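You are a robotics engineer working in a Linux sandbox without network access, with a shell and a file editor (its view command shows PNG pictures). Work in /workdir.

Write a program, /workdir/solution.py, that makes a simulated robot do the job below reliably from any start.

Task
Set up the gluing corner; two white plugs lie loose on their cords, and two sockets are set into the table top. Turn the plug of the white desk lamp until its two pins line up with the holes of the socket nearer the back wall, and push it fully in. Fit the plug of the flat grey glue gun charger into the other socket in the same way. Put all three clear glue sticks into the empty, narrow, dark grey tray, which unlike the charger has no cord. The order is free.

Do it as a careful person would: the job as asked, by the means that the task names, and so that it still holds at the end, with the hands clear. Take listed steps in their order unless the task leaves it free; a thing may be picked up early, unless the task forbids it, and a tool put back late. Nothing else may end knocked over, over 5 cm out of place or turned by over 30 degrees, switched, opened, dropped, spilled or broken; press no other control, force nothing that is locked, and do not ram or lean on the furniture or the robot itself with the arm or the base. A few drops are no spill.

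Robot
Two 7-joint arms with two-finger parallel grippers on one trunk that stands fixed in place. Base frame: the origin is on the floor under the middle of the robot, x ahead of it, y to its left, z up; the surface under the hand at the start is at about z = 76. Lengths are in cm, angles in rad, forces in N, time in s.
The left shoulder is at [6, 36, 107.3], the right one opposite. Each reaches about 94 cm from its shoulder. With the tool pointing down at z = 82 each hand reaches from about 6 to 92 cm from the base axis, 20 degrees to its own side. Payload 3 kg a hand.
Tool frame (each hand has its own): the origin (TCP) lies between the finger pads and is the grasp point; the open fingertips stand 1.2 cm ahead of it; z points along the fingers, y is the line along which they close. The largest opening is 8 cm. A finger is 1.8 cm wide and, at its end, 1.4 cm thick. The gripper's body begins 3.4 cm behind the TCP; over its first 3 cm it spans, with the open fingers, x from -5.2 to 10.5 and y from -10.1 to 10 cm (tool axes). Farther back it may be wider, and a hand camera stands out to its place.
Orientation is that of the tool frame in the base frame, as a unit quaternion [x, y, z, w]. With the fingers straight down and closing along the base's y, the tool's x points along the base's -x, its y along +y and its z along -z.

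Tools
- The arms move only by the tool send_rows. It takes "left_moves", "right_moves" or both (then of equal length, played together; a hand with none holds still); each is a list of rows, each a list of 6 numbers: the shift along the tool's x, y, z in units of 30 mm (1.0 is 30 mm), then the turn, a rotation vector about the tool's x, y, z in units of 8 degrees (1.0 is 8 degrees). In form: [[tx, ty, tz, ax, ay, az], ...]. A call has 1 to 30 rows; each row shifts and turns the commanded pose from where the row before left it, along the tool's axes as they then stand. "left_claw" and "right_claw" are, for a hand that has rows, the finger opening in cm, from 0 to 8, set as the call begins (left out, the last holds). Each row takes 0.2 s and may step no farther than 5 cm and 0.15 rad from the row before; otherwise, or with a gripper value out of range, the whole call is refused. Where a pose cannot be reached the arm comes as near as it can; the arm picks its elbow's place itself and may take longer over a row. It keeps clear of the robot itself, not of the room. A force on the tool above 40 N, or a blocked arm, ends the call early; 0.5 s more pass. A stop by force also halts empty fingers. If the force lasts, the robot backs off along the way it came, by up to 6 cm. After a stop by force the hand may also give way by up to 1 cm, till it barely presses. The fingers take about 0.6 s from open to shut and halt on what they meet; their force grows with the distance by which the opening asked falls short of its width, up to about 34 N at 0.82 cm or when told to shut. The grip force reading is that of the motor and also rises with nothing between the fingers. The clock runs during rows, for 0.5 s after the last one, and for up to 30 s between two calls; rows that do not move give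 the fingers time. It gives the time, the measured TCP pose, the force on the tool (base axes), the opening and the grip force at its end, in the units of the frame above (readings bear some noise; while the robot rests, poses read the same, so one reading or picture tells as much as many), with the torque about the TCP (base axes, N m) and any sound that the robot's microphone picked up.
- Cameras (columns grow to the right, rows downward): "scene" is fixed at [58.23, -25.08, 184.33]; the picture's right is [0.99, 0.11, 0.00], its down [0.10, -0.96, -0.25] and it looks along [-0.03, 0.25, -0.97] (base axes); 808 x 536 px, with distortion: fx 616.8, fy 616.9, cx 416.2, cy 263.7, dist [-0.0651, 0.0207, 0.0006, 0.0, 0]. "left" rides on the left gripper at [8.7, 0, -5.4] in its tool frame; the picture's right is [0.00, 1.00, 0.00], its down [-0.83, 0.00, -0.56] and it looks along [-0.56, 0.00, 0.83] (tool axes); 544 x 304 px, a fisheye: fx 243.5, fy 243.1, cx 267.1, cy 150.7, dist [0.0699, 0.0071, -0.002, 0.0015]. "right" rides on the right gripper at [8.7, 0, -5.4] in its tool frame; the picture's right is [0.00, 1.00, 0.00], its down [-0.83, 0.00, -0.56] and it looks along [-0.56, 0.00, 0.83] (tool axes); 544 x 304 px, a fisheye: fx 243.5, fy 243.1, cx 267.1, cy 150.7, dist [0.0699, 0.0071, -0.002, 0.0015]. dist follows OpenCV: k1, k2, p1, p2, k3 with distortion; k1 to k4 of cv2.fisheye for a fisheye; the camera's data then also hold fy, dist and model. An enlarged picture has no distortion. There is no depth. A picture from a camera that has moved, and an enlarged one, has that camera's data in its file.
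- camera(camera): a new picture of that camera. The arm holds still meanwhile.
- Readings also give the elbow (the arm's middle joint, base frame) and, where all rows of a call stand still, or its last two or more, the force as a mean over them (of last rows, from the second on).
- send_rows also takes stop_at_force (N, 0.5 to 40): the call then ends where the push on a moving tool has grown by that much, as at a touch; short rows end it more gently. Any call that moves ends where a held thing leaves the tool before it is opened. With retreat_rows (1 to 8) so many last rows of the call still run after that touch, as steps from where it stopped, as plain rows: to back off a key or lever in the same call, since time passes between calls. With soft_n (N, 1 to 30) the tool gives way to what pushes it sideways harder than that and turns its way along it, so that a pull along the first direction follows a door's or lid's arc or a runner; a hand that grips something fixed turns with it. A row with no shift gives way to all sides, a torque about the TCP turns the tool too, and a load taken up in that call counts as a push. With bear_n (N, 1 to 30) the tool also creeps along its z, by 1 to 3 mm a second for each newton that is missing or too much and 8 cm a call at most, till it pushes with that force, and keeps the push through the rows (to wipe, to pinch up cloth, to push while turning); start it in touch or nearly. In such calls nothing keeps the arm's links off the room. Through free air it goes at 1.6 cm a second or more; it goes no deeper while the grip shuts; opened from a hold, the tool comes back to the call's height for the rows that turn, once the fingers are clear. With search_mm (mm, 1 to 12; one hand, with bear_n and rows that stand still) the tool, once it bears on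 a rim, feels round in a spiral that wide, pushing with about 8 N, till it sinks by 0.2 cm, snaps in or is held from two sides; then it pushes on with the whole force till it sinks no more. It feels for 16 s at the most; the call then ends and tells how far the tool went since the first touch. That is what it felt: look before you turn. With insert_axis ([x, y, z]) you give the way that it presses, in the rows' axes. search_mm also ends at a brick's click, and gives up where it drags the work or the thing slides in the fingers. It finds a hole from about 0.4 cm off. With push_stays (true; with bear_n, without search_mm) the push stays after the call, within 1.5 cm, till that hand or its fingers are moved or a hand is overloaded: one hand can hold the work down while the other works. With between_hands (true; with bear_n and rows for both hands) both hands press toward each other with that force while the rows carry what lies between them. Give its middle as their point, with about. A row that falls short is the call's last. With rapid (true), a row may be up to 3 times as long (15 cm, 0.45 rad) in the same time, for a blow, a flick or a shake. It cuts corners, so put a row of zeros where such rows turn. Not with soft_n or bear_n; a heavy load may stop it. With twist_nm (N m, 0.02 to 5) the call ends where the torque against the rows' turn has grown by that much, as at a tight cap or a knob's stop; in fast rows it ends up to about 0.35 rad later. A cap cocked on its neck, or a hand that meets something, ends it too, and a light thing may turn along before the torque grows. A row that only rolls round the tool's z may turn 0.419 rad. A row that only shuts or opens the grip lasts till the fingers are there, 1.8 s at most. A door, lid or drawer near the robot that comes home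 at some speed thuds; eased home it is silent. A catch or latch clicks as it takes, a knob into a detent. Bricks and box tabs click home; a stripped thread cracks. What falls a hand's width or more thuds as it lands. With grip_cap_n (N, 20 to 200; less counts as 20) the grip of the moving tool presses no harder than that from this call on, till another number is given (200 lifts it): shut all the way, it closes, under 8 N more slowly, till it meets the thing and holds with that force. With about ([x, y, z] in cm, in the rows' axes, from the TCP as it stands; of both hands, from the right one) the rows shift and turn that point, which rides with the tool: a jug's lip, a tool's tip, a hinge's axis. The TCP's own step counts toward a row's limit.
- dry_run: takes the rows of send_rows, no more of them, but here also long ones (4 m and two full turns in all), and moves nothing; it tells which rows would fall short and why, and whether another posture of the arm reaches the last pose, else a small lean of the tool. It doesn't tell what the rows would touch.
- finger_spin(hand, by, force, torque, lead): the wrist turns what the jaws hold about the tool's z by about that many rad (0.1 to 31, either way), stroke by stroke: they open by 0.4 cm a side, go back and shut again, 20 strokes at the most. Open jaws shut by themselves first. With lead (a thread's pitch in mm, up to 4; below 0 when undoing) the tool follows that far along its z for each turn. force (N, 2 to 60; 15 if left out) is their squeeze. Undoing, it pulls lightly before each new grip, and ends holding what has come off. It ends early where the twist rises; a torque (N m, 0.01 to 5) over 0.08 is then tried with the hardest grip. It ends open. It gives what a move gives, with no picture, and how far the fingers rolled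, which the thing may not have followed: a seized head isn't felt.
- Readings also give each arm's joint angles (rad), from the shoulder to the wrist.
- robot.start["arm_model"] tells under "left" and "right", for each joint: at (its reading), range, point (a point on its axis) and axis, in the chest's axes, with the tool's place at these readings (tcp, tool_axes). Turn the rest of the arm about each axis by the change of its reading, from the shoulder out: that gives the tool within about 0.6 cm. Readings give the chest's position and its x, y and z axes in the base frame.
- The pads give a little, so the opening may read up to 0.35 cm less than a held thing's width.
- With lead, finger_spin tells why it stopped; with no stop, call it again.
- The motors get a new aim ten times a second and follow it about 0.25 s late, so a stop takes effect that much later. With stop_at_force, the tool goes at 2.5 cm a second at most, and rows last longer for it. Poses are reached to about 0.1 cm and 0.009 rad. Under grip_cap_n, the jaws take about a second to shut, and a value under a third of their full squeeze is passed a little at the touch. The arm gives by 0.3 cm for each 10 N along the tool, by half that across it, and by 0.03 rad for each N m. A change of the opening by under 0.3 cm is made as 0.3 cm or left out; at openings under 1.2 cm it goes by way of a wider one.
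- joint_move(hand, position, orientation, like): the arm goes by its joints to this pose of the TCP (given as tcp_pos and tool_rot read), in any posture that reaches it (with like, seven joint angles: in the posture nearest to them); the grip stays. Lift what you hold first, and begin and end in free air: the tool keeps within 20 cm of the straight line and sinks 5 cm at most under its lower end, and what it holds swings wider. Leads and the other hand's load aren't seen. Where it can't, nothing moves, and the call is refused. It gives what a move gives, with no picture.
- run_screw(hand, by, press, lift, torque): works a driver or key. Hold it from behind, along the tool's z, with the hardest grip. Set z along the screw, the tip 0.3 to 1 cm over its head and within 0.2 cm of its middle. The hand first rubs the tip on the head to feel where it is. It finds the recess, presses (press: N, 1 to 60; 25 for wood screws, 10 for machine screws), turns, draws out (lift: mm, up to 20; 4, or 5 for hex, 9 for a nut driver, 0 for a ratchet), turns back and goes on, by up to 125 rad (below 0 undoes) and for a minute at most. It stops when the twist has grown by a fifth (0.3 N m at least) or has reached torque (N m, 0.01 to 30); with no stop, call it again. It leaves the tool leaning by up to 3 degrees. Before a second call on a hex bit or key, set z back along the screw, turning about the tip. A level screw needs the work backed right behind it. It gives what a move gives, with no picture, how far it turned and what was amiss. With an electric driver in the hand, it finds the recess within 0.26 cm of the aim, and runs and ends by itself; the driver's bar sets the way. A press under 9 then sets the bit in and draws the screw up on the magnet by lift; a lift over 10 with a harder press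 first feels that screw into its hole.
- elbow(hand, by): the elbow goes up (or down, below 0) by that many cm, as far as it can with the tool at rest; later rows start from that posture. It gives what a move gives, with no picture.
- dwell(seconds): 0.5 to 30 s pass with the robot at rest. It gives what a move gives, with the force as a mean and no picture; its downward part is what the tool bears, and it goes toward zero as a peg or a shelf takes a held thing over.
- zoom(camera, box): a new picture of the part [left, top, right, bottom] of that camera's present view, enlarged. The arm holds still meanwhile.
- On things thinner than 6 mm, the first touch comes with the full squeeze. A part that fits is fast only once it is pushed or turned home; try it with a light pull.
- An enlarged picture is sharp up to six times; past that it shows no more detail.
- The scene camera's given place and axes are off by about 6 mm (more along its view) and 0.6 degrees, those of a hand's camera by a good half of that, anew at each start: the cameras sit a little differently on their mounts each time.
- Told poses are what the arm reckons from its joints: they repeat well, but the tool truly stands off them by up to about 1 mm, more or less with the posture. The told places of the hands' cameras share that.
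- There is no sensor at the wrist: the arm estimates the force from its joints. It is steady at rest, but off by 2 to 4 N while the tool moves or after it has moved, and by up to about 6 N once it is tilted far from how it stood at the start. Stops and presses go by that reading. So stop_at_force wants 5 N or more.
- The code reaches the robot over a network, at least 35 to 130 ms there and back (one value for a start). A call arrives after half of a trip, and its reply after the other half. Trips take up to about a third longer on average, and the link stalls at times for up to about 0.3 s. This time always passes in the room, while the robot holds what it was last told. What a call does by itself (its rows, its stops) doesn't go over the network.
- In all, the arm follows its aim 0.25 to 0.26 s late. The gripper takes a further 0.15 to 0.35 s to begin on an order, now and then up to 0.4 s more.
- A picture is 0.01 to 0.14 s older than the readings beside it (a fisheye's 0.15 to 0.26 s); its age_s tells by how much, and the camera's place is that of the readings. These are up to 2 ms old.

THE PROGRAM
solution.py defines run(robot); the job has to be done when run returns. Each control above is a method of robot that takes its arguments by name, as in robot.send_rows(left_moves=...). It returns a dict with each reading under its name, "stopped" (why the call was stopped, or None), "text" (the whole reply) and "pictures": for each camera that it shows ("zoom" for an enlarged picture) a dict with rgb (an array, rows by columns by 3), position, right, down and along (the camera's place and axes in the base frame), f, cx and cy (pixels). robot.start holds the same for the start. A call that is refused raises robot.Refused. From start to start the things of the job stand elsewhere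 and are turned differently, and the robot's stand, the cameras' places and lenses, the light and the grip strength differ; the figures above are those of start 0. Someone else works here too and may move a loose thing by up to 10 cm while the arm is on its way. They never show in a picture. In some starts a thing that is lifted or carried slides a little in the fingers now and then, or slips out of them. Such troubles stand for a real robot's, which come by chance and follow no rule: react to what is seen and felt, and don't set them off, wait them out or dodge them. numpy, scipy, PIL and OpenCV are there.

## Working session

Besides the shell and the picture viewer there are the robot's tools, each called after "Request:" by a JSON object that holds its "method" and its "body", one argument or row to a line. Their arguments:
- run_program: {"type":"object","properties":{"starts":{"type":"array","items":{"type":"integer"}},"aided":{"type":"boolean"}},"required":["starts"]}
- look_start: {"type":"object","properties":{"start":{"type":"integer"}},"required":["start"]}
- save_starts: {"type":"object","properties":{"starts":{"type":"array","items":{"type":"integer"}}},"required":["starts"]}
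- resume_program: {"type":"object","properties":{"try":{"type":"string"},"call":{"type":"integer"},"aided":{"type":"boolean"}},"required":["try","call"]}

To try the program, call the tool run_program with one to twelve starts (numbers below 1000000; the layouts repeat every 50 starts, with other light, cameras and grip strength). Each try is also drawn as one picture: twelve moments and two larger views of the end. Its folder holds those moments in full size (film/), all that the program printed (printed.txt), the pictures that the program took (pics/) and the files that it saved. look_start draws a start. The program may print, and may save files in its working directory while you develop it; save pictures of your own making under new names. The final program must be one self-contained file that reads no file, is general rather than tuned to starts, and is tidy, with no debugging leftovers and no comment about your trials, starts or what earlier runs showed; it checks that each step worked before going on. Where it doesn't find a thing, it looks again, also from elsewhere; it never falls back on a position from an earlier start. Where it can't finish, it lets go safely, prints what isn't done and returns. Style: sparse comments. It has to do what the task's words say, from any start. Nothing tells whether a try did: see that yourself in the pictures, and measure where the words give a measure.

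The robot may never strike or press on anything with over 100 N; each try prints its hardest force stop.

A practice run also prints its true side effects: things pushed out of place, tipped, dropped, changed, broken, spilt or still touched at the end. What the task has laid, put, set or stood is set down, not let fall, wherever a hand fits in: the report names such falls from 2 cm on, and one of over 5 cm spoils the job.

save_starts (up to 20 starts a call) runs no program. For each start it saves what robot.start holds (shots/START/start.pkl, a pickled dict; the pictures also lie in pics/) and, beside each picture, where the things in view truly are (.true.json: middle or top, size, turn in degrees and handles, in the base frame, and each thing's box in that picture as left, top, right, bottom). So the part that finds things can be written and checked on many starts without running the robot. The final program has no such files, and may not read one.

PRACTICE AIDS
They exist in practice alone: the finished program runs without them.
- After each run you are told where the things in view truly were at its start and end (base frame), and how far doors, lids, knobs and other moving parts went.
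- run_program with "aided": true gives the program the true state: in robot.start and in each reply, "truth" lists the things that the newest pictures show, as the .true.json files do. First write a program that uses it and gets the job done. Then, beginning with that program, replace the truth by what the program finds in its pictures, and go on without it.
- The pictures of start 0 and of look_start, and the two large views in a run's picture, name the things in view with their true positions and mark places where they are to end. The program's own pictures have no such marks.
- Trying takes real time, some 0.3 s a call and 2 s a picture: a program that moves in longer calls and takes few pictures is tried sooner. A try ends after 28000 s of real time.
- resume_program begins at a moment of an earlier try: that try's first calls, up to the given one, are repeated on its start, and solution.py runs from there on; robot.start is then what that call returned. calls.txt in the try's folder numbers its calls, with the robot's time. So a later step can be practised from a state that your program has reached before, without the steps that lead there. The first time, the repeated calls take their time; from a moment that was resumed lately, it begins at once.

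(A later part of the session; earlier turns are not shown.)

```bash
cd /workdir && cat src/i_scene.py
```

```text
# ---------------------------------------------------------------- the scene

PLUGS = ("lamp", "charger")
CABINET_Z = TABLE_Z + 12


class Survey(list):
    """Pictures from one camera, to which a closer one is added where they show a place badly."""

    def __init__(self, camera, views):
        super().__init__(views)
        self.camera = camera

    def showing(self, point, radius, detail=0.1):
        def margin(view):
            px = view.project(point)
            return min(np.minimum(px, view.size - px).min() * view.pixel(point), radius)
        view = max(self, key=lambda view: margin(view) - 20 * view.pixel(point))
        if margin(view) < min(radius, margin(self[0]) - 1) or view.pixel(point) > detail:
            if margin(self[0]) > 0 and self.camera:
                view = self.camera.zoom(point, radius)
                self.append(view)
        return view


def flat_gap(pose, half, points):
    """Level distance of points from a thing's footprint."""
    return box_distance(((points - pose.centre) @ yawed(pose.yaw))[..., :2], half[:2])


Ending = collections.namedtuple("Ending", "seat cost start turn via")


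def apart(thing, others):
    return all(norm((thing.centre - other.centre)[:2]) > 2.5 for other in others)


def lead(name, device, view):
    """Where a cord is seen to leave its device, and which way."""
    outlet = device.world(OUTLET[name])
    return view.at_height(outlet, CORD_Z), outlet - device.centre


def snag(seat, lines):
    """The cost of cords that run close by a seated plug or under it, the more the farther forward."""
    x, y, _ = np.moveaxis(seat.local(lines), -1, 0)
    forward = np.minimum(y, 5 - y) + 2.3 - 4 * np.maximum(np.abs(x) - PLUG_HALF[0], 0)
    return 20 * np.clip(1 - flat_gap(seat, PLUG_HALF, lines).min(1) / 2, 0, 1) ** 2 + 3 * forward.max(1, initial=0)


def best_of(things, least):
    return max((thing for thing in things if thing.score > least), key=lambda thing: thing.score, default=None)


class Scene:
    """What is known of the table: its frame lies at the far socket, x toward the wall."""

    def __init__(self, table):
        self.place(table)
        self.tray = None
        self.devices, self.plugs, self.cords, self.sticks = {}, {}, {}, []
        self.homes, self.mirages, self.jams = {}, [], []
        self.unlit, self.told_apart = None, False

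    def place(self, table):
        self.table = table
        self.sockets = {"lamp": table, "charger": Pose(table.world([-SOCKET_SPACING, 0, 0]), table.frame)}

    def seated(self, name):
        return name in self.homes and self.plugs.get(name) is self.homes[name]

    def moved(self, name, plug):
        """Notes where a hand left a plug; the light charger follows its cord and has to be found anew."""
        self.plugs[name] = self.homes.get(name, plug)
        if name == "charger":
            self.devices.pop(name, None)

    def area(self):
        """Points spread over the part of the table where the work lies."""
        u, v = np.meshgrid(np.arange(-76, 9, 2.0), np.arange(-12, 63, 2.0))
        return self.table.world(np.stack([u, v, 0 * u], -1)[(u < -24) | (v < 35)])

    def on_table(self, points, margin):
        u, v, _ = np.moveaxis(self.table.local(points), -1, 0)
        return (u > -72 - margin) & (u < 7.5 + margin) & (v > -8 - margin) & ((u < -22) | (v < 35))

    def outlet(self, name):
        return self.devices[name].world(OUTLET[name]) if name in self.devices else None

    def charger_gap(self, points):
        return flat_gap(self.devices["charger"], CHARGER_HALF, points).min() if "charger" in self.devices else np.inf

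    def blocks(self, *without):
        table = self.table
        blocks = [Block(table, (8.5, -100, -5), (30, 100, 100)),
                  Block(table, (-37, -100, -50), (10, -14.5, 12)),
                  Block(table, (-9, -50, 0), (9, -19, 40)),
                  Block(table, (-16, 37, -1), (8, 75, 13)),
                  Block(table, (-59.4, 59, -1), (-53.7, 72, 12.2)),
                  Block(table, (-58.4, 55.6, 6.5), (-54.7, 60, 12.2), 1.5)]
        blocks += [Block(socket, (-4.2, -4.2, -1), (4.2, 4.2, 0)) for socket in self.sockets.values()]
        if "lamp" in self.devices:
            lamp = self.devices["lamp"]
            blocks += [Block(lamp, (-8, -8, 0), (8, 8, 3.0), 8), Block(lamp, (-1.6, -1.6, 0), (1.6, 1.6, 42), 1.6),
                       Block(lamp, (-3, -32, 33), (12, 3, 45))]
        if "charger" in self.devices and "charger" not in without:
            blocks.append(Block(self.devices["charger"], -CHARGER_HALF, CHARGER_HALF + [0, 0, 0.3]))
        if self.tray and "tray" not in without:
            blocks.append(Block(self.tray, -TRAY_HALF, TRAY_HALF))
        return blocks + [Block(plug, (-1.8, -2.8, -3), PLUG_HALF, 0.5) for name, plug in self.plugs.items()
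                         if name + " plug" not in without]

    def floor(self, points):
        """The height of what a plug would stand on at these places."""
        plates = np.min([flat_gap(socket, PLATE_HALF, points) for socket in self.sockets.values()], 0)
        return np.where(plates < 0, PLATE_Z, TABLE_Z)

    def doubt(self, thing):
        """How often a closer look has shown nothing at this thing's place."""
        return sum(norm((thing.centre - place)[:2]) < 2.5 for place in self.mirages)

    def vacant(self, blocks, point, radius):
        point = np.r_[point[:2], TABLE_Z + 0.5]
        return self.on_table(point, -radius) and min(block.distance(point) for block in blocks) > radius

    def read_boxes(self, views):
        """Finds the tray and the charger; one that is hidden now keeps its last place."""
        top = table_view(views, self.table, TABLE_Z + 1, 0.2)
        trays, chargers = [], []
        for box in box_candidates(top, self.on_table(top.grid(), 2))[:3]:
            view = views.showing(box.centre, 8)
            trays.append(fit_tray(view, box, (1, 1)))
            chargers.append(fit_charger(view, box))
            trays[-1].score += box.score + 0.5 * box.dark - 1.5 * max(chargers[-1].score - 0.4, 0)
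            chargers[-1].score += box.score
        note("boxes", [t.score for t in trays], [c.score for c in chargers])  # dbg
        self.tray = best_of(trays, 1.3) or self.tray
        charger = best_of([box for box in chargers if not self.tray or norm(box.centre - self.tray.centre) > 6], 0.95)
        if charger:
            self.devices["charger"] = charger

    def read_lamp(self, views):
        lamps = []
        for floor, across in ((TABLE_Z, (-14, 45)), (CABINET_Z, (-45, -10))):
            lamps += lamp_candidates(table_view(views, self.table, floor + 2, 0.2, (-50, 9), across))
        note("lamps", [(self.table.local(l.centre).round(1).tolist(), round(np.degrees(bearing(self.table.frame.T @ l.frame[:, 0]))), l.score) for l in lamps])  # dbg
        lamp, known = best_of(lamps, 0.62), self.devices.get("lamp")
        if lamp and not (known and norm(lamp.centre - known.centre) < 0.5):
            self.devices["lamp"] = lamp

    def glow(self, view):
        """How much brighter the table has become under the lamp's head; not a number if that is out of sight."""
        u, v = np.meshgrid(np.arange(-70, 8, 2.0), np.arange(-8, 90, 2.0))
        points = self.table.world(np.stack([u, v, 0 * u], -1))
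        points = points[view.shows(points)]
        share = (1 + (norm(points - self.devices["lamp"].world([5, -25, 0])) / 35) ** 2) ** -2
        change = sample(view.log_grey(2) - self.unlit.log_grey(2), view.project(points))
        near, far = share >= np.percentile(share, 88), share <= np.median(share)
        expected, seen = (np.median(values[near]) - np.median(values[far]) for values in (share, change))
        return seen / expected if expected > 0.08 else np.nan

    def read_light(self, view):
        """The lamp shines once its plug is in a socket, which shows whether the first plug was rightly named."""
        self.unlit = self.unlit or view
        if len(self.homes) != 1 or self.told_apart or "lamp" not in self.devices:
            return
        glow, self.told_apart = self.glow(view), True
        note("glow", glow)  # dbg
        loose = "lamp" not in self.plugs or norm((self.plugs["lamp"].centre - self.table.centre)[:2]) > 2
        if glow < 0.08 if "lamp" in self.homes else glow > 0.25 and loose:
            note("SETBACK swapped")  # dbg
            self.plugs = {name: self.plugs[other] for name, other in zip(PLUGS, PLUGS[::-1]) if other in self.plugs}
            self.homes.clear()

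    def plugs_in(self, views):
        """What looks like a plug in these pictures; a seated one is given its seat's pose."""
        for name, socket in self.sockets.items():
            if name in self.homes and views[0].shows(socket.centre, 20):
                if fit_plugged(views.showing(socket.centre, 5), socket).score < 0.22:
                    del self.homes[name]
        found = list(self.homes.values())
        found += [plug for plug in self.plugs.values() if plug not in found and not views[0].shows(plug.centre)]
        top, fits = table_view(views, self.table, TABLE_Z + 3.3, 0.12, (-62, 9), (-14, 38)), []
        guesses = plug_candidates(top, self.on_table(top.grid(), 3))
        for guess in guesses + [Pose(plug.centre, plug.frame, 0.55) for plug in self.plugs.values()]:
            if apart(guess, found + [plug for plug in fits if plug.score > 0.75]):
                plug = fit_plug(views.showing(guess.centre, 4), guess.centre, 0.8, self)
                if plug.score > 0.25:
                    fits.append(Pose(plug.centre, plug.frame, plug.score + 0.5 * guess.score - 0.15 * self.doubt(plug)))
        for plug in sorted(fits, key=lambda plug: -plug.score):
            if apart(plug, found) and (len(found) < 2 or plug.score > found[1].score - 0.15):
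                found.append(plug)
        return found

    def tracer(self, views, plugs, taken=()):
        """A function that follows cords through these pictures, shunning the points that another cord has taken."""
        top = table_view(views, self.table, CORD_Z, 0.08, (-66, 9), (-14, 40))
        grid, maps = top.grid(), cord_maps(top)
        covered = ~(self.on_table(grid, -0.5) & top.seen)
        if "charger" in self.devices:
            covered |= flat_gap(self.devices["charger"], CHARGER_HALF, grid) < 0.4
        for plug in plugs:
            covered |= flat_gap(plug, PLUG_HALF, views[0].at_height(grid, plug.centre[2])) < 0.6
        if len(taken):
            maps[:, cKDTree(taken).query(grid, distance_upper_bound=1)[0] < 0.4] *= 0.2
        return functools.partial(trace_cord, top, maps, covered)

    def caught_strand(self, name, plug, views):
        """The part of a cord that comes out from under its own plug."""
        rim, ways = rectangle(PLUG_HALF + 0.5, 0.3)
        front = rim[:, 1] > -PLUG_HALF[1]
        steps = self.tracer(views, [plug])(plug.world(rim[front]), ways[front] @ plug.frame.T, 15)
        return cord_to(steps, self.outlet(name), 8, 15)[1]

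    def cord_path(self, name, steps, view):
        outlet, length = self.outlet(name), CORD_LENGTH[name]
        if outlet is None:
            return -10.0, np.zeros((0, 3))
        return cord_to(steps, view.at_height(outlet, CORD_Z), length - 1.5, length)

    def read_plugs(self, views):
        """Finds the plugs and tells them apart by following their cords."""
        found = self.plugs_in(views)
        trace = self.tracer(views, found)
        if "charger" in self.devices:
            ways = [self.devices["charger"].carrying(Pose([0, 0, 0], yawed(turn))) for turn in (0, np.pi)]
            front, back = (trace(*lead("charger", way, views[0]), 4)[-1][2].max() for way in ways)
            self.devices["charger"] = ways[int(back > front + 1.5)]
        options = {name: [(-21.0, None, None)] for name in PLUGS}
        for plug in found:
            steps = trace(plug.world(SLEEVE_END), -plug.frame[:, 1], 25)
            for name in PLUGS:
                score, path = self.cord_path(name, steps, views[0])
                score = max(score, -15) + 35 * (min(plug.score, 0.9) - 0.82) - 5 * max(self.drag(name, plug) - 5, 0)
                if plug is self.homes.get(name):
                    score = 100.0
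                elif name in self.plugs:
                    strayed = norm((plug.centre - self.plugs[name].centre)[:2])
                    score += (20 if self.told_apart else 5) * max(1 - strayed / 10, 0) / (1 + self.doubt(plug))
                options[name].append((score, plug, path))
        note("plugs", [(self.table.local(p.centre)[:2].round().tolist(), round(p.score, 2), round(a[0], 1), round(b[0], 1), len(a[2]) / 2, len(b[2]) / 2) for p, a, b in zip(found, options["lamp"][1:], options["charger"][1:])])  # dbg
        pair = max((pair for pair in itertools.product(*options.values())
                    if pair[0][1] is None or pair[0][1] is not pair[1][1]), key=lambda pair: pair[0][0] + pair[1][0])
        self.plugs, self.cords = {}, {}
        for (_, plug, path), name in sorted(zip(pair, PLUGS), key=lambda choice: -choice[0][0]):
            if plug and self.cords:
                steps = self.tracer(views, found, *self.cords.values())(plug.world(SLEEVE_END), -plug.frame[:, 1], 25)
                _, path = self.cord_path(name, steps, views[0])
            if plug:
                self.plugs[name], self.cords[name] = plug, path

    def cord(self, name):
        """The model of a plug's cord; where its device is unknown, the cord is taken to run straight."""
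        plug = self.plugs[name]
        device = self.devices.get(name) or Pose(plug.world([0, -CORD_LENGTH[name] - 8, 0]), plug.frame @ yawed(np.pi / 2))
        return Cord(name, plug, self.cords[name], device)

    def upset(self, name, cord, trail):
        """The cost of where a cord drags or pushes its device on these ways."""
        joints = cord.joints(trail)
        device = joints[:, :, -1]
        moved = norm(device - device[0]).max(0)
        if name not in self.devices or name == "lamp":
            return (name in self.devices) * 3 * np.maximum(moved - 0.5, 0)
        discs = device[:, :, None] + (joints[:, :, -2] - device)[:, :, None] * np.array([[-0.45], [0], [0.45]])
        sink = lambda gaps, room: np.maximum(room - gaps.min(-1), 0)
        cost = 0.12 * moved
        for block in self.blocks(name, name + " plug"):
            depth = sink(block.distance(discs), CHARGER_HALF[1])
            cost += 2.5 * (depth.max(0) - depth[0])
        inset = self.table.local(device)[..., 1] + 8
        cost += 1.2 * np.maximum(min(inset[0, 0], 11) - inset.min(0), 0) + 20 * (inset.min(0) < 4)
        wanted = [(self.sockets[name].centre, 2.5)]
        if not self.seated("lamp") and "lamp" in self.plugs:
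            wanted += [(self.sockets["lamp"].centre, 2.5), (self.plugs["lamp"].centre, 1.0)]
            wanted += [(point, 0.15) for point in self.cords["lamp"][::6]]
        return cost + sum(weight * sink(norm((discs[-1] - place)[..., :2]), 8) for place, weight in wanted)

    def endings(self, name, shoulder):
        """The ways to seat a plug, rated by where its cord and its device come to lie.

        A detour leads through a via: a place, and how much the plug's turn there is ahead of half its whole turn."""
        plug, socket, cord = self.plugs[name], self.sockets[name], self.cord(name)
        blocks, endings = self.blocks(name + " plug", "charger"), []
        places = [socket.world(far * heading(k * np.pi / 6)) for far in (7, 13, 19, 25) for k in range(12)]
        places = [place for place in places if self.vacant(blocks, place, 3.5) and norm((place - shoulder)[:2]) < 80]
        vias = [(x, y, ahead) for ahead in (0, -1, 1, -2, 2) for x, y, _ in [(plug.centre + socket.centre) / 2] + places]
        vias = np.array(vias if name == "charger" else vias[:1])
        globals()["DEBUG"] = cord, [], []  # dbg
        for quarter in (np.pi / 2, -np.pi / 2):
            for way in goals_at(plug, Pose(socket.world(SEATED), socket.frame @ yawed(quarter))):
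                legs = vias - [*plug.centre[:2], -way.turn / 2], [*socket.centre[:2], way.turn / 2] - vias
                trail = cord.carry(*legs)
                joints = cord.joints(trail[-1])
                line = np.concatenate(np.linspace(joints[:, 2:-2], joints[:, 3:-1], 3, endpoint=False), 1)
                costs = self.upset(name, cord, trail) + 1.5 * cord.strain(trail[-1]) + snag(way, line)
                costs += 8 * np.maximum(np.abs(cord.winding(trail)) - 2.8, 0)
                for seat, device in self.jams:
                    if norm(seat.world(SLEEVE_END) - way.world(SLEEVE_END)) < 3:
                        costs += 25 * np.clip(1.2 - norm((joints[:, -1] - device)[:, :2]) / 15, 0.2, 1)
                for other, place in self.sockets.items():
                    if other != name and not self.seated(other):
                        costs += 3 * np.clip(1 - flat_gap(place, PLUG_HALF, line).min(1) / 2, 0, 1) ** 2
                swing = np.ptp([0 * costs, legs[0][:, 2], 0 * costs + way.turn], axis=0)
                detour = sum(norm(leg[:, :2]) for leg in legs) - norm(sum(legs)[:, :2])
                costs += 0.05 * swing ** 2 + 6 * np.maximum(swing - 3.5, 0) + np.abs(vias[:, 2])
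                costs += 0.1 * detour + 2 * (detour > 0.01)
                DEBUG[1].append(trail), DEBUG[2].append(costs)  # dbg
                note("ending", round(np.degrees(way.turn)), costs[0], costs.min(), self.table.local(vias[costs.argmin()])[:2], vias[costs.argmin(), 2]) if costs.min() < 40 else 0  # dbg
                endings += [Ending(Pose(way.centre, way.frame, 1.0), costs[k], plug, way.turn, vias[k] if k else NOWHERE)
                            for k in {0, costs[:len(places) + 1].argmin(), costs.argmin()}]
        least = min(ending.cost for ending in endings)
        return [ending._replace(cost=ending.cost - least) for ending in endings if ending.cost < least + 35]

    def drag(self, name, plug):
        """How far the cord would have to drag its device for the plug to stand at this pose."""
        outlet = self.outlet(name)
        return 0.0 if outlet is None else max(norm(plug.world([0, -5.3, 0]) - outlet) + 2.5 - CORD_LENGTH[name], 0)

    def bare(self, points):
        """Where nothing known lies on the table."""
        free = self.on_table(points, 1.0)
        things = [(self.tray, TRAY_HALF), (self.devices.get("charger"), CHARGER_HALF)]
        things += [(plug, PLUG_HALF + 1) for plug in self.plugs.values()]
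        things += [(socket, PLATE_HALF) for socket in self.sockets.values()]
        for thing, half in things:
            if thing:
                free &= flat_gap(thing, half, points) > 0.7
        if "lamp" in self.devices:
            free &= norm((points - self.devices["lamp"].centre)[..., :2]) > 9.5
        cords = np.concatenate([np.zeros((1, 3)), *self.cords.values()])
        return free & (cKDTree(cords[:, :2]).query(points[..., :2], distance_upper_bound=2)[0] > 1.2)

    def sticks_in(self, top, views, count, known=()):
        """Likely sticks lying in a top view, the surest first."""
        sticks = []
        for guess in (*known, *stick_candidates(top, self.bare(top.grid()), np.radians(np.arange(0, 180, 2.5)), count)):
            stick = fit_stick(views.showing(guess.centre, 7), guess)
            line = stick.world(np.outer(np.arange(-4, 5), [1, 0, 0]))
            stick.score *= min(guess.score / 0.55, 1) * min(self.bare(line).mean() + 0.35, 1) * 0.7 ** self.doubt(stick)
            if any(box and flat_gap(box, TRAY_HALF, line).max() < 2.4 for box in (self.tray, self.devices.get("charger"))):
                stick.score *= 0.5
            sticks.append(stick)
        note("sticks", [(self.table.local(s.centre)[:2].round(1).tolist(), round(float(s.score), 2)) for s in sticks])  # dbg
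        return sorted((stick for stick in sticks if stick.score > 0.45), key=lambda stick: -stick.score)

    def read_sticks(self, views, least):
        top = table_view(views, self.table, TABLE_Z + STICK_RADIUS, 0.1, (-76, -24), (-12, 64))
        self.sticks = [stick for stick in self.sticks_in(top, views, 8) if stick.score > least]
```

```bash
cd /workdir && sed -n 305,452p src/j_job.py
```

```text
            edge = seat.centre - SEATED + self.scene.table.frame @ AT_EDGE
            goals += [Goal(pitched(pitch, seat.world(PIN_ENDS + short * UP)), cost + 20 * (abs(pitch) + short), turn, ending)
                      for pitch in (0, -0.09, 0.09) for short in (0, 0.6)]
            goals += [Goal(pitched(pitch, edge), cost + 5, turn, ending, facing)
                      for facing in (outward, -outward) for pitch in (0, 0.25, 0.5)]
        return goals

    def handier_goals(self, arm, blocks, name, endings, plug):
        """Places near a plug where it can be grasped squarely even after its cord has sprung back, or else nearer ones."""
        scene, cord, frame = self.scene, self.scene.cord(name), righted(plug, np.pi).frame
        shifts = [np.zeros(3)] + [far * heading(way) for far in (3, 6, 9, 12) for way in np.arange(8) * np.pi / 4]
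        moves = np.array([shift + turn * UP for shift in shifts for turn in np.radians(np.arange(-90, 91, 30))
                          if scene.vacant(blocks, plug.centre + shift, 3.0)])
        if not len(moves):
            return []

        def standing(move, frame):
            return Pose(np.r_[plug.centre[:2] + move[:2], TABLE_Z + rest_height(frame)], yawed(move[2]) @ frame)

        def cost_from(move):
            pose = standing(move, frame)
            return pairings(arm, blocks, PLUG, pose, self.plug_goals(endings, pose))[2].min(initial=np.inf)

        trail = cord.carry(moves)
        lasting = cord.ends(cord.release(trail[-1]))[:, 0] - cord.ends(cord.rest)[:, 0]
        efforts = norm(moves * [0.3, 0.3, 1]) + scene.upset(name, cord, trail) + 8 + 3 * self.fetches[name]
        efforts += 0.1 * (norm(plug.centre + moves - scene.sockets[name].centre) - 12)
        efforts += [4 * (name == "lamp") * scene.drag(name, standing(move, frame)) for move in moves]
        out = (plug.centre - arm.chain.shoulder)[:2]
        gains = norm(out) - np.maximum(norm(out + lasting[:, :2]), EASY_REACH)
        costs = {k: efforts[k] + 24 - 1.5 * gains[k] for k in np.argsort(efforts - 1.5 * gains)[:8] if gains[k] > 1.5}
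        handy = ((k, cost_from(lasting[k])) for k in np.argsort(efforts))
        for k, cost in itertools.islice(((k, cost) for k, cost in handy if cost < BLOCKED), 24):
            costs[k] = efforts[k] + (cost + min(cost_from(moves[k]), cost + 16)) / 2
        frames = [frame] + [righted(plug, most).frame for most in (0, 0.5, 0.8, 1.1) if most + 0.15 < abs(roll_of(plug))]
        return [Goal(standing(moves[k], frame), cost + 12 * abs(frame[2, 0]), moves[k, 2])
                for k, cost in costs.items() for frame in frames]

    def plan_plug(self, blocks, name, endings, plug):
        arms = self.rig.arms[:1]
        skews = np.radians([0, -11, 11, -22, 22])
        plan = plan_move(arms, blocks, self.handlings[name], plug, self.plug_goals(endings, plug), skews)
        if plan and plan.cost < 22:
            return plan
        goals = self.handier_goals(arms[0], blocks, name, endings, plug)
        handling = PLUG_FALLEN if abs(roll_of(plug)) > 0.45 else PLUG_CORNERS
        return goals and plan_move(arms, blocks, handling, plug, goals, limit=plan.cost if plan else BLOCKED) or plan

    def pull_cord(self, path, blocks, goals_for, heights):
        """Pinches a cord somewhere along a path, at the first of these heights where it runs, and pulls it to a goal."""
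        arm, best = self.rig.arms[0], None
        for k in range(1, len(path) - 1):
            bit = Pose(path[k] + 1.5 * UP, yawed(bearing(path[k + 1] - path[k - 1])))
            goals = goals_for(k * CORD_STEP, bit)
            plan = goals and plan_move([arm], blocks, CORD, bit, goals, limit=best.cost if best else BLOCKED)
            if plan:
                best, tool = plan, bit.carrying(plan.grasp)
        if not best:
            raise Setback("the cord cannot be reached")
        note("tug", self.scene.table.local(tool.centre), self.scene.table.local(best.goal.centre), best.cost, np.degrees(tool.tilt), np.degrees(best.goal.turn))  # dbg
        self.travel(arm, tool.raised(HOVER), CORD.opening)
        for height in heights:
            arm.grip(CORD.opening)
            arm.go(tool.centre + height * UP, pace=0.4, stop_at_force=10)
            arm.grip(0)
            arm.camera.picture(); note("pinch", height, arm.gap)  # dbg
            if arm.gap > 0.2:
                goal, way = plan_carry(arm, blocks, CORD, best.grasp, [best.goal])
                if goal:
                    arm.follow(way, pace=0.4, stop_at_force=12)
                arm.go(np.r_[arm.pose.centre[:2], CORD_Z + 0.5], pace=0.4, stop_at_force=10)
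                arm.camera.picture(); note("tugged", arm.gap)  # dbg
                break
        arm.grip(CORD.release)
        arm.go(arm.pose.centre + HOVER * UP, pace=0.5)
        arm.camera.picture()  # dbg

    def draw_nearer(self, name, blocks):
        """Draws a plug that the fingers cannot take nearer by its cord."""
        scene = self.scene
        path, outlet = scene.cords[name], scene.outlet(name)
        out = (scene.plugs[name].centre - self.rig.arms[0].chain.shoulder) * [1, 1, 0]
        shifts = [far * heading(way) for far in (4, 7, 10) for way in np.arange(16) * np.pi / 8]

        def goals_for(along, bit):
            slack = len(path) * CORD_STEP - along - 1.5
            return [Goal(Pose(bit.centre + shift, bit.frame), 12 + 0.4 * along + norm(out + shift) - norm(out), 0.0)
                    for shift in shifts if norm(out + shift) < norm(out) - 2
                    and scene.vacant(blocks, bit.centre + shift, 1.5)
                    and (outlet is None or norm(bit.centre + shift - outlet) < slack)]

        self.pull_cord(path[:-11], blocks, goals_for, (2.5, 0.8, -0.8))

    def free_cord(self, name, seat):
        """Draws a cord out from under its plug and lays it behind the plate, whose edge then holds it back."""
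        path = self.scene.caught_strand(name, seat, self.survey())[:12]
        self.scene.plugs[name] = seat.raised(0.6)
        self.scene.jams.append((seat, self.scene.devices.get(name, seat).centre))
        bend, way = seat.world([0, -5, 0]), seat.frame @ unit([np.sign(seat.local(path[0])[0]), -0.35, 0])
        note("strand", seat.local(path[::3])[:, :2])  # dbg
        if not self.scene.on_table(bend + CORD_LENGTH[name] * way, 0):
            raise Setback("the plug stands on its cord")

        def goals_for(along, bit):
            pivot = np.r_[bend[:2], bit.centre[2]]
            length, turn = norm(bit.centre - pivot), wrap(bearing(way) - bit.yaw)
            via = pivot + length * unit(way + unit(bit.centre - pivot))
            return [Goal(Pose(pivot + length * way, yawed(share * turn) @ bit.frame), along + 2 - 2 * share,
                         share * turn, via=via) for share in (0, 0.5, 1)]

        self.pull_cord(path, self.scene.blocks("charger"), goals_for, (-0.2, -1.0))

    def connect(self, name):
        """Takes a plug to its socket and pushes it home, or else to a place from where that can be done."""
        scene, socket, own = self.scene, self.scene.sockets[name], [name + " plug"]
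        if name == "charger" and scene.charger_gap(socket.centre) < 5:
            own.append("charger")
        blocks, endings = scene.blocks(*own), scene.endings(name, self.rig.arms[0].chain.shoulder)
        take = functools.partial(self.take, choose=functools.partial(self.plan_plug, blocks, name, endings),
                                 look=self.look_at_plug, without=own)
        plan = take(righted(scene.plugs[name])) or take(self.inspect(scene.plugs[name]))
        load = self.load
        self.fetches[name] += not (plan and plan.goal.ending)
        if not plan:
            return self.draw_nearer(name, blocks)
        try:
            if plan.goal.ending:
                plan.grasp.score += 2
                self.plug_in(name, endings)
            else:
                self.set_down([plan.goal])
        except Setback:
            if self.load and norm((load.origin.centre - load.arm.chain.shoulder)[:2]) > EASY_REACH + 5:
                self.put_back(self.handier_goals(load.arm, blocks, name, endings, load.origin))
            raise
        finally:
            scene.moved(name, load.pose if self.load else load.left_at)

    def plug_in(self, name, endings):
        arm, load, socket = self.load.arm, self.load, self.scene.sockets[name]
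        self.look_at_held_plug()
        if norm(load.held.centre) > 2.2:
            raise Setback("the fingers hold the plug too near its edge")
        arm.go(arm.pose.centre + 2.5 * UP, pace=0.5)
        self.look_at_held_plug()
        for _ in range(6):
            goal, path = load.route(self.plug_goals(endings, load.pose))
```

```bash
cd /workdir && cat src/f_cord.py; cat dev/sl.sh; cat dev/sum.sh; cat dev/fs.py
```

```text
# ---------------------------------------------------------------- cords

CORD_LENGTH = {"lamp": 21.5, "charger": 19.5}
CORD_STEP, CORD_Z = 0.5, TABLE_Z + 1
CORD_TURNS = 32
OUTLET = {"lamp": np.array([0.5, 8.0, 0.6]), "charger": np.array([5.9, 0, -0.4])}
FOLD = np.array([[0, -5, 0], [0, -1, 0]])


def cord_maps(top):
    """For each direction, how much each place looks like a white cord running that way."""
    reach = int(0.9 / top.step)
    y, x = np.mgrid[-reach:reach + 1, -reach:reach + 1] * top.step
    maps = []
    for angle in np.arange(CORD_TURNS // 2) * 2 * np.pi / CORD_TURNS:
        along, across = x * np.cos(angle) + y * np.sin(angle), y * np.cos(angle) - x * np.sin(angle)
        bands = [np.exp(-0.5 * ((across - at) / width) ** 2 - 0.5 * (along / 0.25) ** 2)
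                 for at, width in ((0, 0.12), (-0.42, 0.08), (0.42, 0.08))]
        middle, left, right = (cv2.filter2D(top.grey, -1, band / band.sum()) for band in bands)
        maps.append(np.minimum(middle - left, middle - right))
    white = np.clip((0.13 + np.median(top.blue) - top.blurred(0.15, top.blue)) / 0.06, 0, 1)
    maps = np.maximum(maps, 0)
    return white * np.tanh(maps / 0.08) * (maps / (maps.max(0) + 0.005)) ** 2


def trace_cord(top, maps, covered, starts, ways, length):
    """The likeliest paths of a cord from one of these points on, step by step; covered places count as neutral."""
    px, turn = top.pixels(np.atleast_2d(starts)), bearing(np.atleast_2d(ways)) - top.angle
    gain, steps = np.zeros(len(px)), []
    bends = np.array([-0.9, -0.6, -0.4, -0.2, 0, 0.2, 0.4, 0.6, 0.9, np.pi])
    cost = np.minimum(1.2 * bends ** 2 + 0.2 * np.abs(bends), 3.0)
    size = np.array(top.grey.shape[::-1])
    for _ in range(int(length / CORD_STEP)):
        parent = np.repeat(np.arange(len(px)), len(bends))
        turn = (turn[:, None] + bends).ravel()
        px = px[parent] + heading(turn)[:, :2] * CORD_STEP / top.step
        column, row = np.clip(np.rint(px).astype(int), 0, size - 1).T
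        k = np.rint(turn / (2 * np.pi) * CORD_TURNS).astype(int) % CORD_TURNS
        look = maps[k % len(maps), row, column]
        look = np.where(covered[row, column], np.maximum(look, 0.35), look)
        gain = (gain[:, None] - cost).ravel() + 2 * (np.minimum(look, 0.6) - 0.6)
        order = np.argsort(-gain)
        cell = (np.rint(px[order] * top.step / 0.25) @ [1, 1000] * CORD_TURNS + k[order]).astype(int)
        keep = order[np.sort(np.unique(cell, return_index=True)[1])[:6000]]
        px, turn, gain = px[keep], turn[keep], gain[keep]
        steps.append((top.world(px), turn + top.angle, gain, parent[keep]))
    return steps


def cord_to(steps, end, least, most):
    """The traced path of about this length that best ends at a point, if that is known, with its score."""
    options = []
    for n, (points, _, gain, _) in enumerate(steps):
        length = (n + 1) * CORD_STEP
        value = gain - 0.6 * max(least - length, 0) - 3 * max(length - most, 0)
        if end is not None:
            value -= 4 * np.maximum(norm((points - end)[:, :2]) - 0.8, 0)
        options.append((value.max(), n, value.argmax()))
    score, n, k = max(options)
    path = []
    for points, _, _, parent in steps[n::-1]:
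        path.append(points[k])
        k = parent[k]
    return score, np.array(path[::-1])


class Cord:
    """A plug, its cord and its device as a level chain whose joints spring back to their present bends.

    A state is the plug's place and the bearings of the links. Length that is not seen lies folded under the plug."""

    LINKS, HELD, FRICTION = 11, 30.0, {"plug": 0.01, "lamp": 0.6, "charger": 0.03}

    def __init__(self, name, plug, path, device):
        points = np.concatenate([[plug.world(SLEEVE_END)], path[:-1], [device.world(OUTLET[name])]])[:, :2]
        if len(path) and len(path) * CORD_STEP < CORD_LENGTH[name] - 5:
            points = np.insert(points, 1, plug.centre[:2] + (FOLD @ yawed(plug.yaw).T)[:, :2], 0)
        free = points[np.flatnonzero(norm(points - plug.centre[:2]) < 2.6).max(initial=0):] - plug.centre[:2]
        self.wound = np.unwrap(np.r_[0, bearing(free) - bearing(-plug.frame[:, 1])])[-1]
        along = np.r_[0, np.cumsum(norm(np.diff(points, axis=0)))]
        points = np.stack([np.interp(np.linspace(0, along[-1], self.LINKS + 1), along, x) for x in points.T], 1)
        links = np.diff(np.concatenate([[plug.centre[:2]], points, [device.centre[:2]]]), axis=0)
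        self.lengths, self.rest = norm(links), np.r_[plug.centre[:2], np.unwrap(bearing(links))][None]
        self.friction = self.FRICTION[name]
        ends = self.ends(self.rest)
        for growth in [max((CORD_LENGTH[name] - 1.5) / along[-1], 1) ** 0.125] * 8:
            self.lengths[1:-1] *= growth
            self.rest = self.settle(self.rest, ends, [self.HELD] * 2)

    def joints(self, states):
        first = np.insert(states[..., None, :2], 2, TABLE_Z + 0.5, -1)
        return np.cumsum(np.concatenate([first, self.lengths[:, None] * heading(states[..., 2:])], -2), -2)

    def ends(self, states):
        return np.concatenate([self.joints(states)[:, [0, -1], :2], states[:, [2, -1], None]], 2)

    def winding(self, trail):
        """How far the cord runs round its plug in the end, counted from the sleeve."""
        joints = self.joints(trail)
        angles = np.unwrap(bearing(joints[:, :, -2] - joints[:, :, 0]), axis=0) - trail[:, :, 2]
        return self.wound + angles[-1] - angles[0]

    def strain(self, states):
        return norm(np.diff((states - self.rest)[:, 2:])) ** 2

    def settle(self, states, ends, frictions):
        """Lets the chain spring back as far as friction at its ends allows."""
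        size, scale = states.shape[1], np.array([[1, 1, 1.5], [1, 1, 3.5]])
        bend = np.diff(np.eye(size)[2:], axis=0)
        spring, damping = bend.T @ bend, np.diag(0.3 * (np.arange(size) > 1))
        J = np.zeros((len(states), 2, 3, size))
        J[:, :, [0, 1], [0, 1]] = J[:, 0, 2, 2] = J[:, 1, 2, -1] = 1
        for _ in range(6):
            error = (ends - self.ends(states)) * scale
            weight = np.sqrt(np.minimum(frictions / (norm(error) + 0.05), 10))[..., None]
            J[:, 1, :2, 2:] = inv(self.lengths[:, None] * heading(states[:, 2:] + np.pi / 2)[..., :2])
            A = (J * (scale * weight)[..., None]).reshape(-1, 6, size)
            pull = turned(inv(A), (error * weight).reshape(-1, 6)) - (states - self.rest) @ spring
            states = states + np.linalg.solve(inv(A) @ A + spring + damping, pull[..., None])[..., 0]
        return states

    def carry(self, *legs):
        """The states that the chain goes through while the plug is shifted and turned, leg by leg."""
        trail = [np.repeat(self.rest, len(legs[0]), 0)]
        plug = self.ends(trail[0])[:, 0]
        for move in np.repeat(legs, 20, 0) / 20:
            plug = plug + move
            ends = np.stack([plug, self.ends(trail[-1])[:, 1]], 1)
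            trail.append(self.settle(trail[-1], ends, [self.HELD, self.friction]))
        return np.array(trail)

    def release(self, states):
        for _ in range(10):
            states = self.settle(states, self.ends(states), [self.FRICTION["plug"], self.friction])
        return states


#!/bin/bash
# sl.sh RUN : short log
f=$(ls -d /workdir/runs/$1*| head -1)/log.txt
grep "STEP\|SETBACK\|\] plan\|\] tug\|\] pinch\|TRUTH craft\|stopped\|leant\|\] pivoted\|\] pressed\|\] end \|plug seen${2:+\|$2}" $f | grep -v "stopped.*touch\|stopped.*stop_at" | sed 's/      TRUTH craft lamp plug/ T/; s/      TRUTH glue gun charger plug/ Tc/; s/stopped: stopped in//; s/(right hand): the force on the tool//; s/ [0-9]*s\]/]/; s/plan right/plan/' | cut -c1-120
#!/bin/bash
# sum.sh BATCH: steps and setbacks of each run
for d in /workdir/runs/$1*; do echo "== $(basename $d): $(grep "STEP\|SETBACK\|\] pivot \|passed its limit\|left the tool\|press lean\|searched" $d/log.txt | sed 's/^\[\([0-9]*\) [0-9]*s\] */\1:/; s/STEP //; s/SETBACK /!/; s/stopped:.*limit at \([0-9]*\) N.*/\1N/; s/stopped:.*left the tool.*/SLIP/; s/pivot tilt.*/pivot/; s/press lean.*/press/' | tr '\n' ' ')"; grep -h "Not done\|Giving\|Error" $d/printed.txt; done
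# fs.py cols RUN:index ... : survey top views near the sockets, with reach arcs
from replay import *
imgs=[]
for a in sys.argv[2:]:
    run,ks=a.split(':'); R=list(records('*'+run,['survey']))
    for k in ks.split(','):
        r=R[int(k)]; S=r.scene; top=table_view(r.views,S.table,78,0.07,(-28,10),(-10,28))
        im=np.clip((top.rgb/np.median(top.rgb)-0.25)*190,0,255).astype(np.uint8)[...,::-1].copy()
        for rad in (85,90): cv2.polylines(im,[np.rint(top.pixels(np.array([6,-36,78])+rad*heading(np.linspace(-1,1,99)))).astype(np.int32)],False,(0,160,0),1)
        P=lambda p:tuple(int(v) for v in top.pixels(p))
        for n,c in zip(PLUGS,((0,0,255),(255,0,0))):
            if n in S.plugs:
                cv2.line(im,P(S.plugs[n].centre),P(S.plugs[n].world([0,-2,0])),c,2)
                for q in S.cords[n][::3]: cv2.circle(im,P(r.views[0].at_height(q,78)),2,c,-1)
        imgs.append(label(im[::-1].copy(),'%d/%d'%(r.start,r.n)))
cols=int(sys.argv[1]); W=min(1560//cols,540); sheet(imgs,cols,(W,W))
```

```bash
cd /workdir && ls runs | tail -22; bash dev/sum.sh 045; bash dev/sl.sh 045_start405 "ending\|strand" | head -90
```

```text
039_start305
040_start305
041_start356
041_start359
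041_start368
041_start370
041_start382
041_start388
041_start391
041_start393
041_start399
042_start305
043_start305
044_start441
045_start405
045_start406
045_start409
045_start420
045_start438
045_start468
045_start482
045_start493
== 045_start405: 16:charger 51:lamp 59:pivot 85:press 111:!the cord cannot be reached 118:lamp 124:SLIP 125:!the thing slipped or was held back 136:lamp 154:lamp 162:pivot 189:40N 192:press 216:!the plug stands on its cord 229:lamp 256:press 283:!the plug stands on its cord 290:lamp 307:lamp 315:pivot 342:press 369:!the cord cannot be reached 376:lamp 402:press 430:!the cord cannot be reached 
Not done: the lamp's plug is not in its socket
== 045_start406: 15:charger 48:lamp 55:!the plug is not squarely in the fingers 65:lamp 73:pivot 103:press 
== 045_start409: 18:lamp 49:!the thing cannot be carried there in this grasp 59:charger 95:lamp 116:lamp 137:lamp 
== 045_start420: 16:charger 25:SLIP 25:!the thing slipped or was held back 34:lamp 42:!the thing cannot be carried there in this grasp 55:charger 86:press 110:!the cord cannot be reached 117:charger 132:40N 134:48N 136:!something lies on the socket 154:lamp 184:press 207:!the plug stands on its cord 214:lamp 231:charger 262:press 284:lamp 317:press 343:!the cord cannot be reached 356:lamp 378:press 391:41N 403:!the cord cannot be reached 410:lamp 439:lamp 441:!the plug is not where it was 449:lamp 451:!the plug is not where it was 465:searched (-62 8) False 471:searched (-62 40) False 475:searched (-38 40) False 480:searched (-38 8) False 484:searched (-14 10) True 
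Not done: the lamp's plug is not in its socket
== 045_start438: 18:charger 57:lamp 75:lamp 80:!the plug is not squarely in the fingers 92:lamp 111:lamp 116:!the plug is not squarely in the fingers 128:lamp 146:lamp 151:!the plug is not squarely in the fingers 169:lamp 176:!the plug is not squarely in the fingers 187:lamp 206:lamp 242:!the thing cannot be carried there in this grasp 256:lamp 260:!the plug is not where it was 
Not done: the lamp's plug is not in its socket
== 045_start468: 15:charger 48:lamp 64:lamp 71:!the plug is not squarely in the fingers 81:lamp 83:!the plug is not where it was 90:lamp 115:press 138:!the plug stands on its cord 150:lamp 185:press 207:!the cord cannot be reached 214:lamp 216:!the plug is not where it was 223:lamp 251:press 272:!the plug stands on its cord 
Not done: the lamp's plug is not in its socket
== 045_start482: 18:lamp 20:!the cord cannot be reached 30:charger 57:press 81:lamp 106:lamp 135:lamp 160:lamp 172:!the thing cannot be carried there in this grasp 184:lamp 206:lamp 216:!the thing cannot be carried there in this grasp 232:lamp 263:lamp 265:!the cord cannot be reached 276:lamp 278:!the cord cannot be reached 289:lamp 291:!the cord cannot be reached 
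Not done: the lamp's plug is not in its socket
== 045_start493: 18:charger 22:!the fingers came down on something 33:lamp 41:pivot 71:51N 93:press 117:charger 136:charger 
[16]  T err [-0.01 -0.10 0.01] z 78.00 yaw err -0.10 tilt 22.13 true 25
[16] STEP charger
[16] ending -76 39.33 15.26 [-29.00 16.45] 2.00
[16] ending 104 12.25 6.15 [-35.95 9.50] 1.00
[16] ending -256 68.20 25.57 [-32.00 21.65] -2.00
[16] plan 0.95 grasp [0.00 0.00 0.70] 0.00 skew 0.00 goal [-19.50 -0.00 1.20] turn 103.95
[18] plug seen [-0.13 0.15 0.22] 0.55 7.45
[18] plan 0.47 grasp [0.00 0.00 0.70] 0.00 skew 0.00 goal [-19.50 -0.00 1.20] turn 103.34
[41] end 1.85 [4.40 1.88 6.81] True
[51]  T err [0.01 -0.11 -0.00] z 78.00 yaw err -0.13 tilt 22.48 true 24
[51] STEP lamp
[51] ending -164 14.05 14.05 [-4.27 1.97] 0.00
[51] ending 196 36.76 36.76 [-4.27 1.97] 0.00
[51] ending 16 24.20 24.20 [-4.27 1.97] 0.00
[51] plan 22.00 grasp [-0.00 -1.10 0.42] 0.00 skew 0.00 goal [-6.39 0.00 1.99] turn 15.62
[53] plug seen [-0.13 0.01 -0.18] 0.49 20.43
[53]  T err [-0.15 -0.11 -0.19] z 78.00 yaw err -0.62 tilt 20.43 true 24
[53] plan 21.41 grasp [-0.00 -1.10 0.42] 0.00 skew 0.00 goal [-6.39 0.00 1.99] turn 15.83
[57]  T err [0.04 -0.01 0.05] z 78.00 yaw err -0.73 tilt 25.77 true 24
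[59]  T err [0.09 -0.05 0.09] z 80.40 yaw err 0.50 tilt 24.73 true 24
[61]  T err [0.04 -0.08 0.01] z 80.00 yaw err 0.44 tilt 28.94 true 28
[63] pivoted [-10.40 -2.97 0.29] [-0.32 -0.02 0.09] lean [24.15 33.68] rel [-0.18 -52.79 -0.10]
[66]  T err [-0.01 -0.04 0.02] z 81.00 yaw err -0.04 tilt 8.03 true 10
[70]  T err [-0.09 -0.06 -0.01] z 82.20 yaw err 0.48 tilt 1.86 true 3
[72]  T err [-0.06 -0.09 -0.02] z 80.60 yaw err 0.22 tilt 6.38 true 4
[78]    text: the right forearm leant on something, up to 4 N
[79]    text: the right forearm leant on something, up to 7 N
[80]    text: the right forearm leant on something, up to 9 N
[81]    text: the right forearm leant on something, up to 12 N
[82]     row 4 (right hand): the arm was blocked (forearm on something outside); the commanded pose is now t
[82]    text: the right forearm leant on something, up to 61 N
[83]  T err [-0.09 -0.03 0.01] z 77.70 yaw err 0.24 tilt 2.88 true 1
[83] end 1.34 [3.27 1.38 15.69] False
[84]    text: the right forearm leant on something, up to 13 N
[85]    text: the right forearm leant on something, up to 9 N
[90]     row 9  changed by as much as was asked; the commanded pose now l
[99] pressed [0.02 -0.05 0.57] False
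[102]  T err [-0.04 -0.10 0.26] z 77.60 yaw err 0.24 tilt 0.00 true 2
[111]  T err [-0.93 -0.05 1.33] z 77.60 yaw err -1.24 tilt 14.83 true 2
[111] strand [[-2.69 0.00] [-4.07 0.58] [-5.48 1.07] [-6.93 0.78]]
[111] SETBACK the cord cannot be reached
[118]  T err [-0.94 -0.05 1.34] z 77.60 yaw err -1.24 tilt 14.88 true 2
[118] STEP lamp
[118] ending -178 30.46 30.46 [-0.34 0.01] 0.00
[118] plan 33.96 grasp [-0.00 -1.50 0.32] 51.00 skew 0.00 goal [0.26 0.00 1.19] turn 1.51
[120] plug seen [0.63 0.07 -1.03] 0.47 0.00
[120]  T err [-0.06 0.03 0.27] z 77.60 yaw err 0.12 tilt 0.00 true 2
[120] plan 28.53 grasp [0.54 -2.03 0.50] 42.00 skew 0.00 goal [-12.04 0.74 2.20] turn -60.00
[124]     row 4 (right hand): the held thing left the tool; the commanded pose is now the measured one
[125] SETBACK the thing slipped or was held back
[136]  T err [0.21 -0.03 -0.52] z 78.30 yaw err -0.50 tilt 0.00 true 4
[136] STEP lamp
[136] ending -179 25.93 25.93 [0.06 0.05] 0.00
[136] plan 32.98 grasp [0.54 -2.03 0.50] 42.00 skew 0.00 goal [-7.87 9.05 2.20] turn -60.00
[139] plug seen [-0.31 0.14 0.40] 0.35 0.00
[139]  T err [-0.10 0.11 -0.12] z 78.30 yaw err 0.57 tilt 0.00 true 4
[139] plan 31.25 grasp [0.54 -2.03 0.50] 42.00 skew 0.00 goal [-8.17 9.20 2.20] turn -60.00
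[154]  T err [0.14 -0.11 -0.05] z 78.10 yaw err -0.63 tilt 14.28 true 12
[154] STEP lamp
[154] ending -149 16.43 16.43 [-5.18 2.76] 0.00
[154] plan 36.75 grasp [0.00 1.10 0.42] -10.00 skew 0.00 goal [-6.39 0.00 1.99] turn 210.99
[156] plug seen [-0.06 -0.03 -0.03] 0.52 12.51
[156]  T err [0.05 -0.13 -0.08] z 78.10 yaw err 0.21 tilt 12.51 true 12
[156] plan 36.32 grasp [0.00 1.10 0.42] -10.00 skew 0.00 goal [-6.39 0.00 1.99] turn 210.05
[160]  T err [0.08 -0.00 0.10] z 78.10 yaw err 0.12 tilt 11.67 true 12
[162]  T err [0.08 -0.06 0.09] z 80.60 yaw err -0.16 tilt 11.94 true 12
[165]  T err [0.02 -0.05 0.03] z 80.00 yaw err 0.14 tilt 28.02 true 28
[167] pivoted [-16.22 -1.40 -0.77] [-0.41 0.05 0.02] lean [17.85 33.68] rel [0.42 -58.17 -0.78]
[170]  T err [-0.03 -0.00 0.09] z 81.10 yaw err -0.02 tilt 9.99 true 8
[174]  T err [-0.04 -0.07 0.04] z 82.10 yaw err -0.61 tilt 1.77 true 2
[176]  T err [-0.07 -0.03 0.02] z 80.60 yaw err -0.02 tilt 0.91 true 1
[181]     row 7  changed by as much as was asked; the commanded pose now l
[189]     row 3  passed its limit at 40 N (the readings are from after the
[190]  T err [-0.00 -0.04 0.11] z 77.70 yaw err -0.04 tilt 1.21 true 0
[190] end 1.24 [-18.16 -6.51 35.33] False
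[204] pressed [0.11 -0.13 0.71] False
[207]  T err [-0.08 0.02 0.02] z 77.80 yaw err -0.10 tilt 0.00 true 1
[216]  T err [0.13 -0.07 -0.16] z 77.80 yaw err -0.09 tilt 0.00 true 1
[216] strand [[2.73 0.79] [4.23 0.79] [5.64 1.28] [7.05 1.77]]
[216] SETBACK the plug stands on its cord
[229]  T err [0.13 -0.07 -0.14] z 77.80 yaw err -0.17 tilt 0.00 true 1
[229] STEP lamp
[229] ending 180 31.32 31.32 [0.01 -0.02] 0.00
[229] plan 32.64 grasp [0.00 1.10 0.42] 45.00 skew 0.00 goal [0.00 0.00 1.20] turn 0.42
[231] plug seen [-0.22 0.04 0.04] 0.51 0.00
[231]  T err [-0.09 -0.02 -0.11] z 77.80 yaw err 0.11 tilt 0.00 true 1
[231] plan 30.79 grasp [0.00 1.10 0.42] 45.00 skew 0.00 goal [0.00 0.00 1.20] turn 0.14
[235]  T err [-0.03 -0.01 0.07] z 77.80 yaw err -0.06 tilt 2.18 true 0
[237]  T err [-0.08 -0.01 0.07] z 80.20 yaw err 0.08 tilt 0.51 true 1
[241]  T err [-0.01 -0.07 0.11] z 82.10 yaw err 0.52 tilt 1.22 true 1
```

```bash
cd /workdir/dev && python3 fs.py 4 045_start405:0,1,2,4,5,6 045_start420:0,1,2,3,5,6 2>&1 | tail -3
```

```text
(no output)
```

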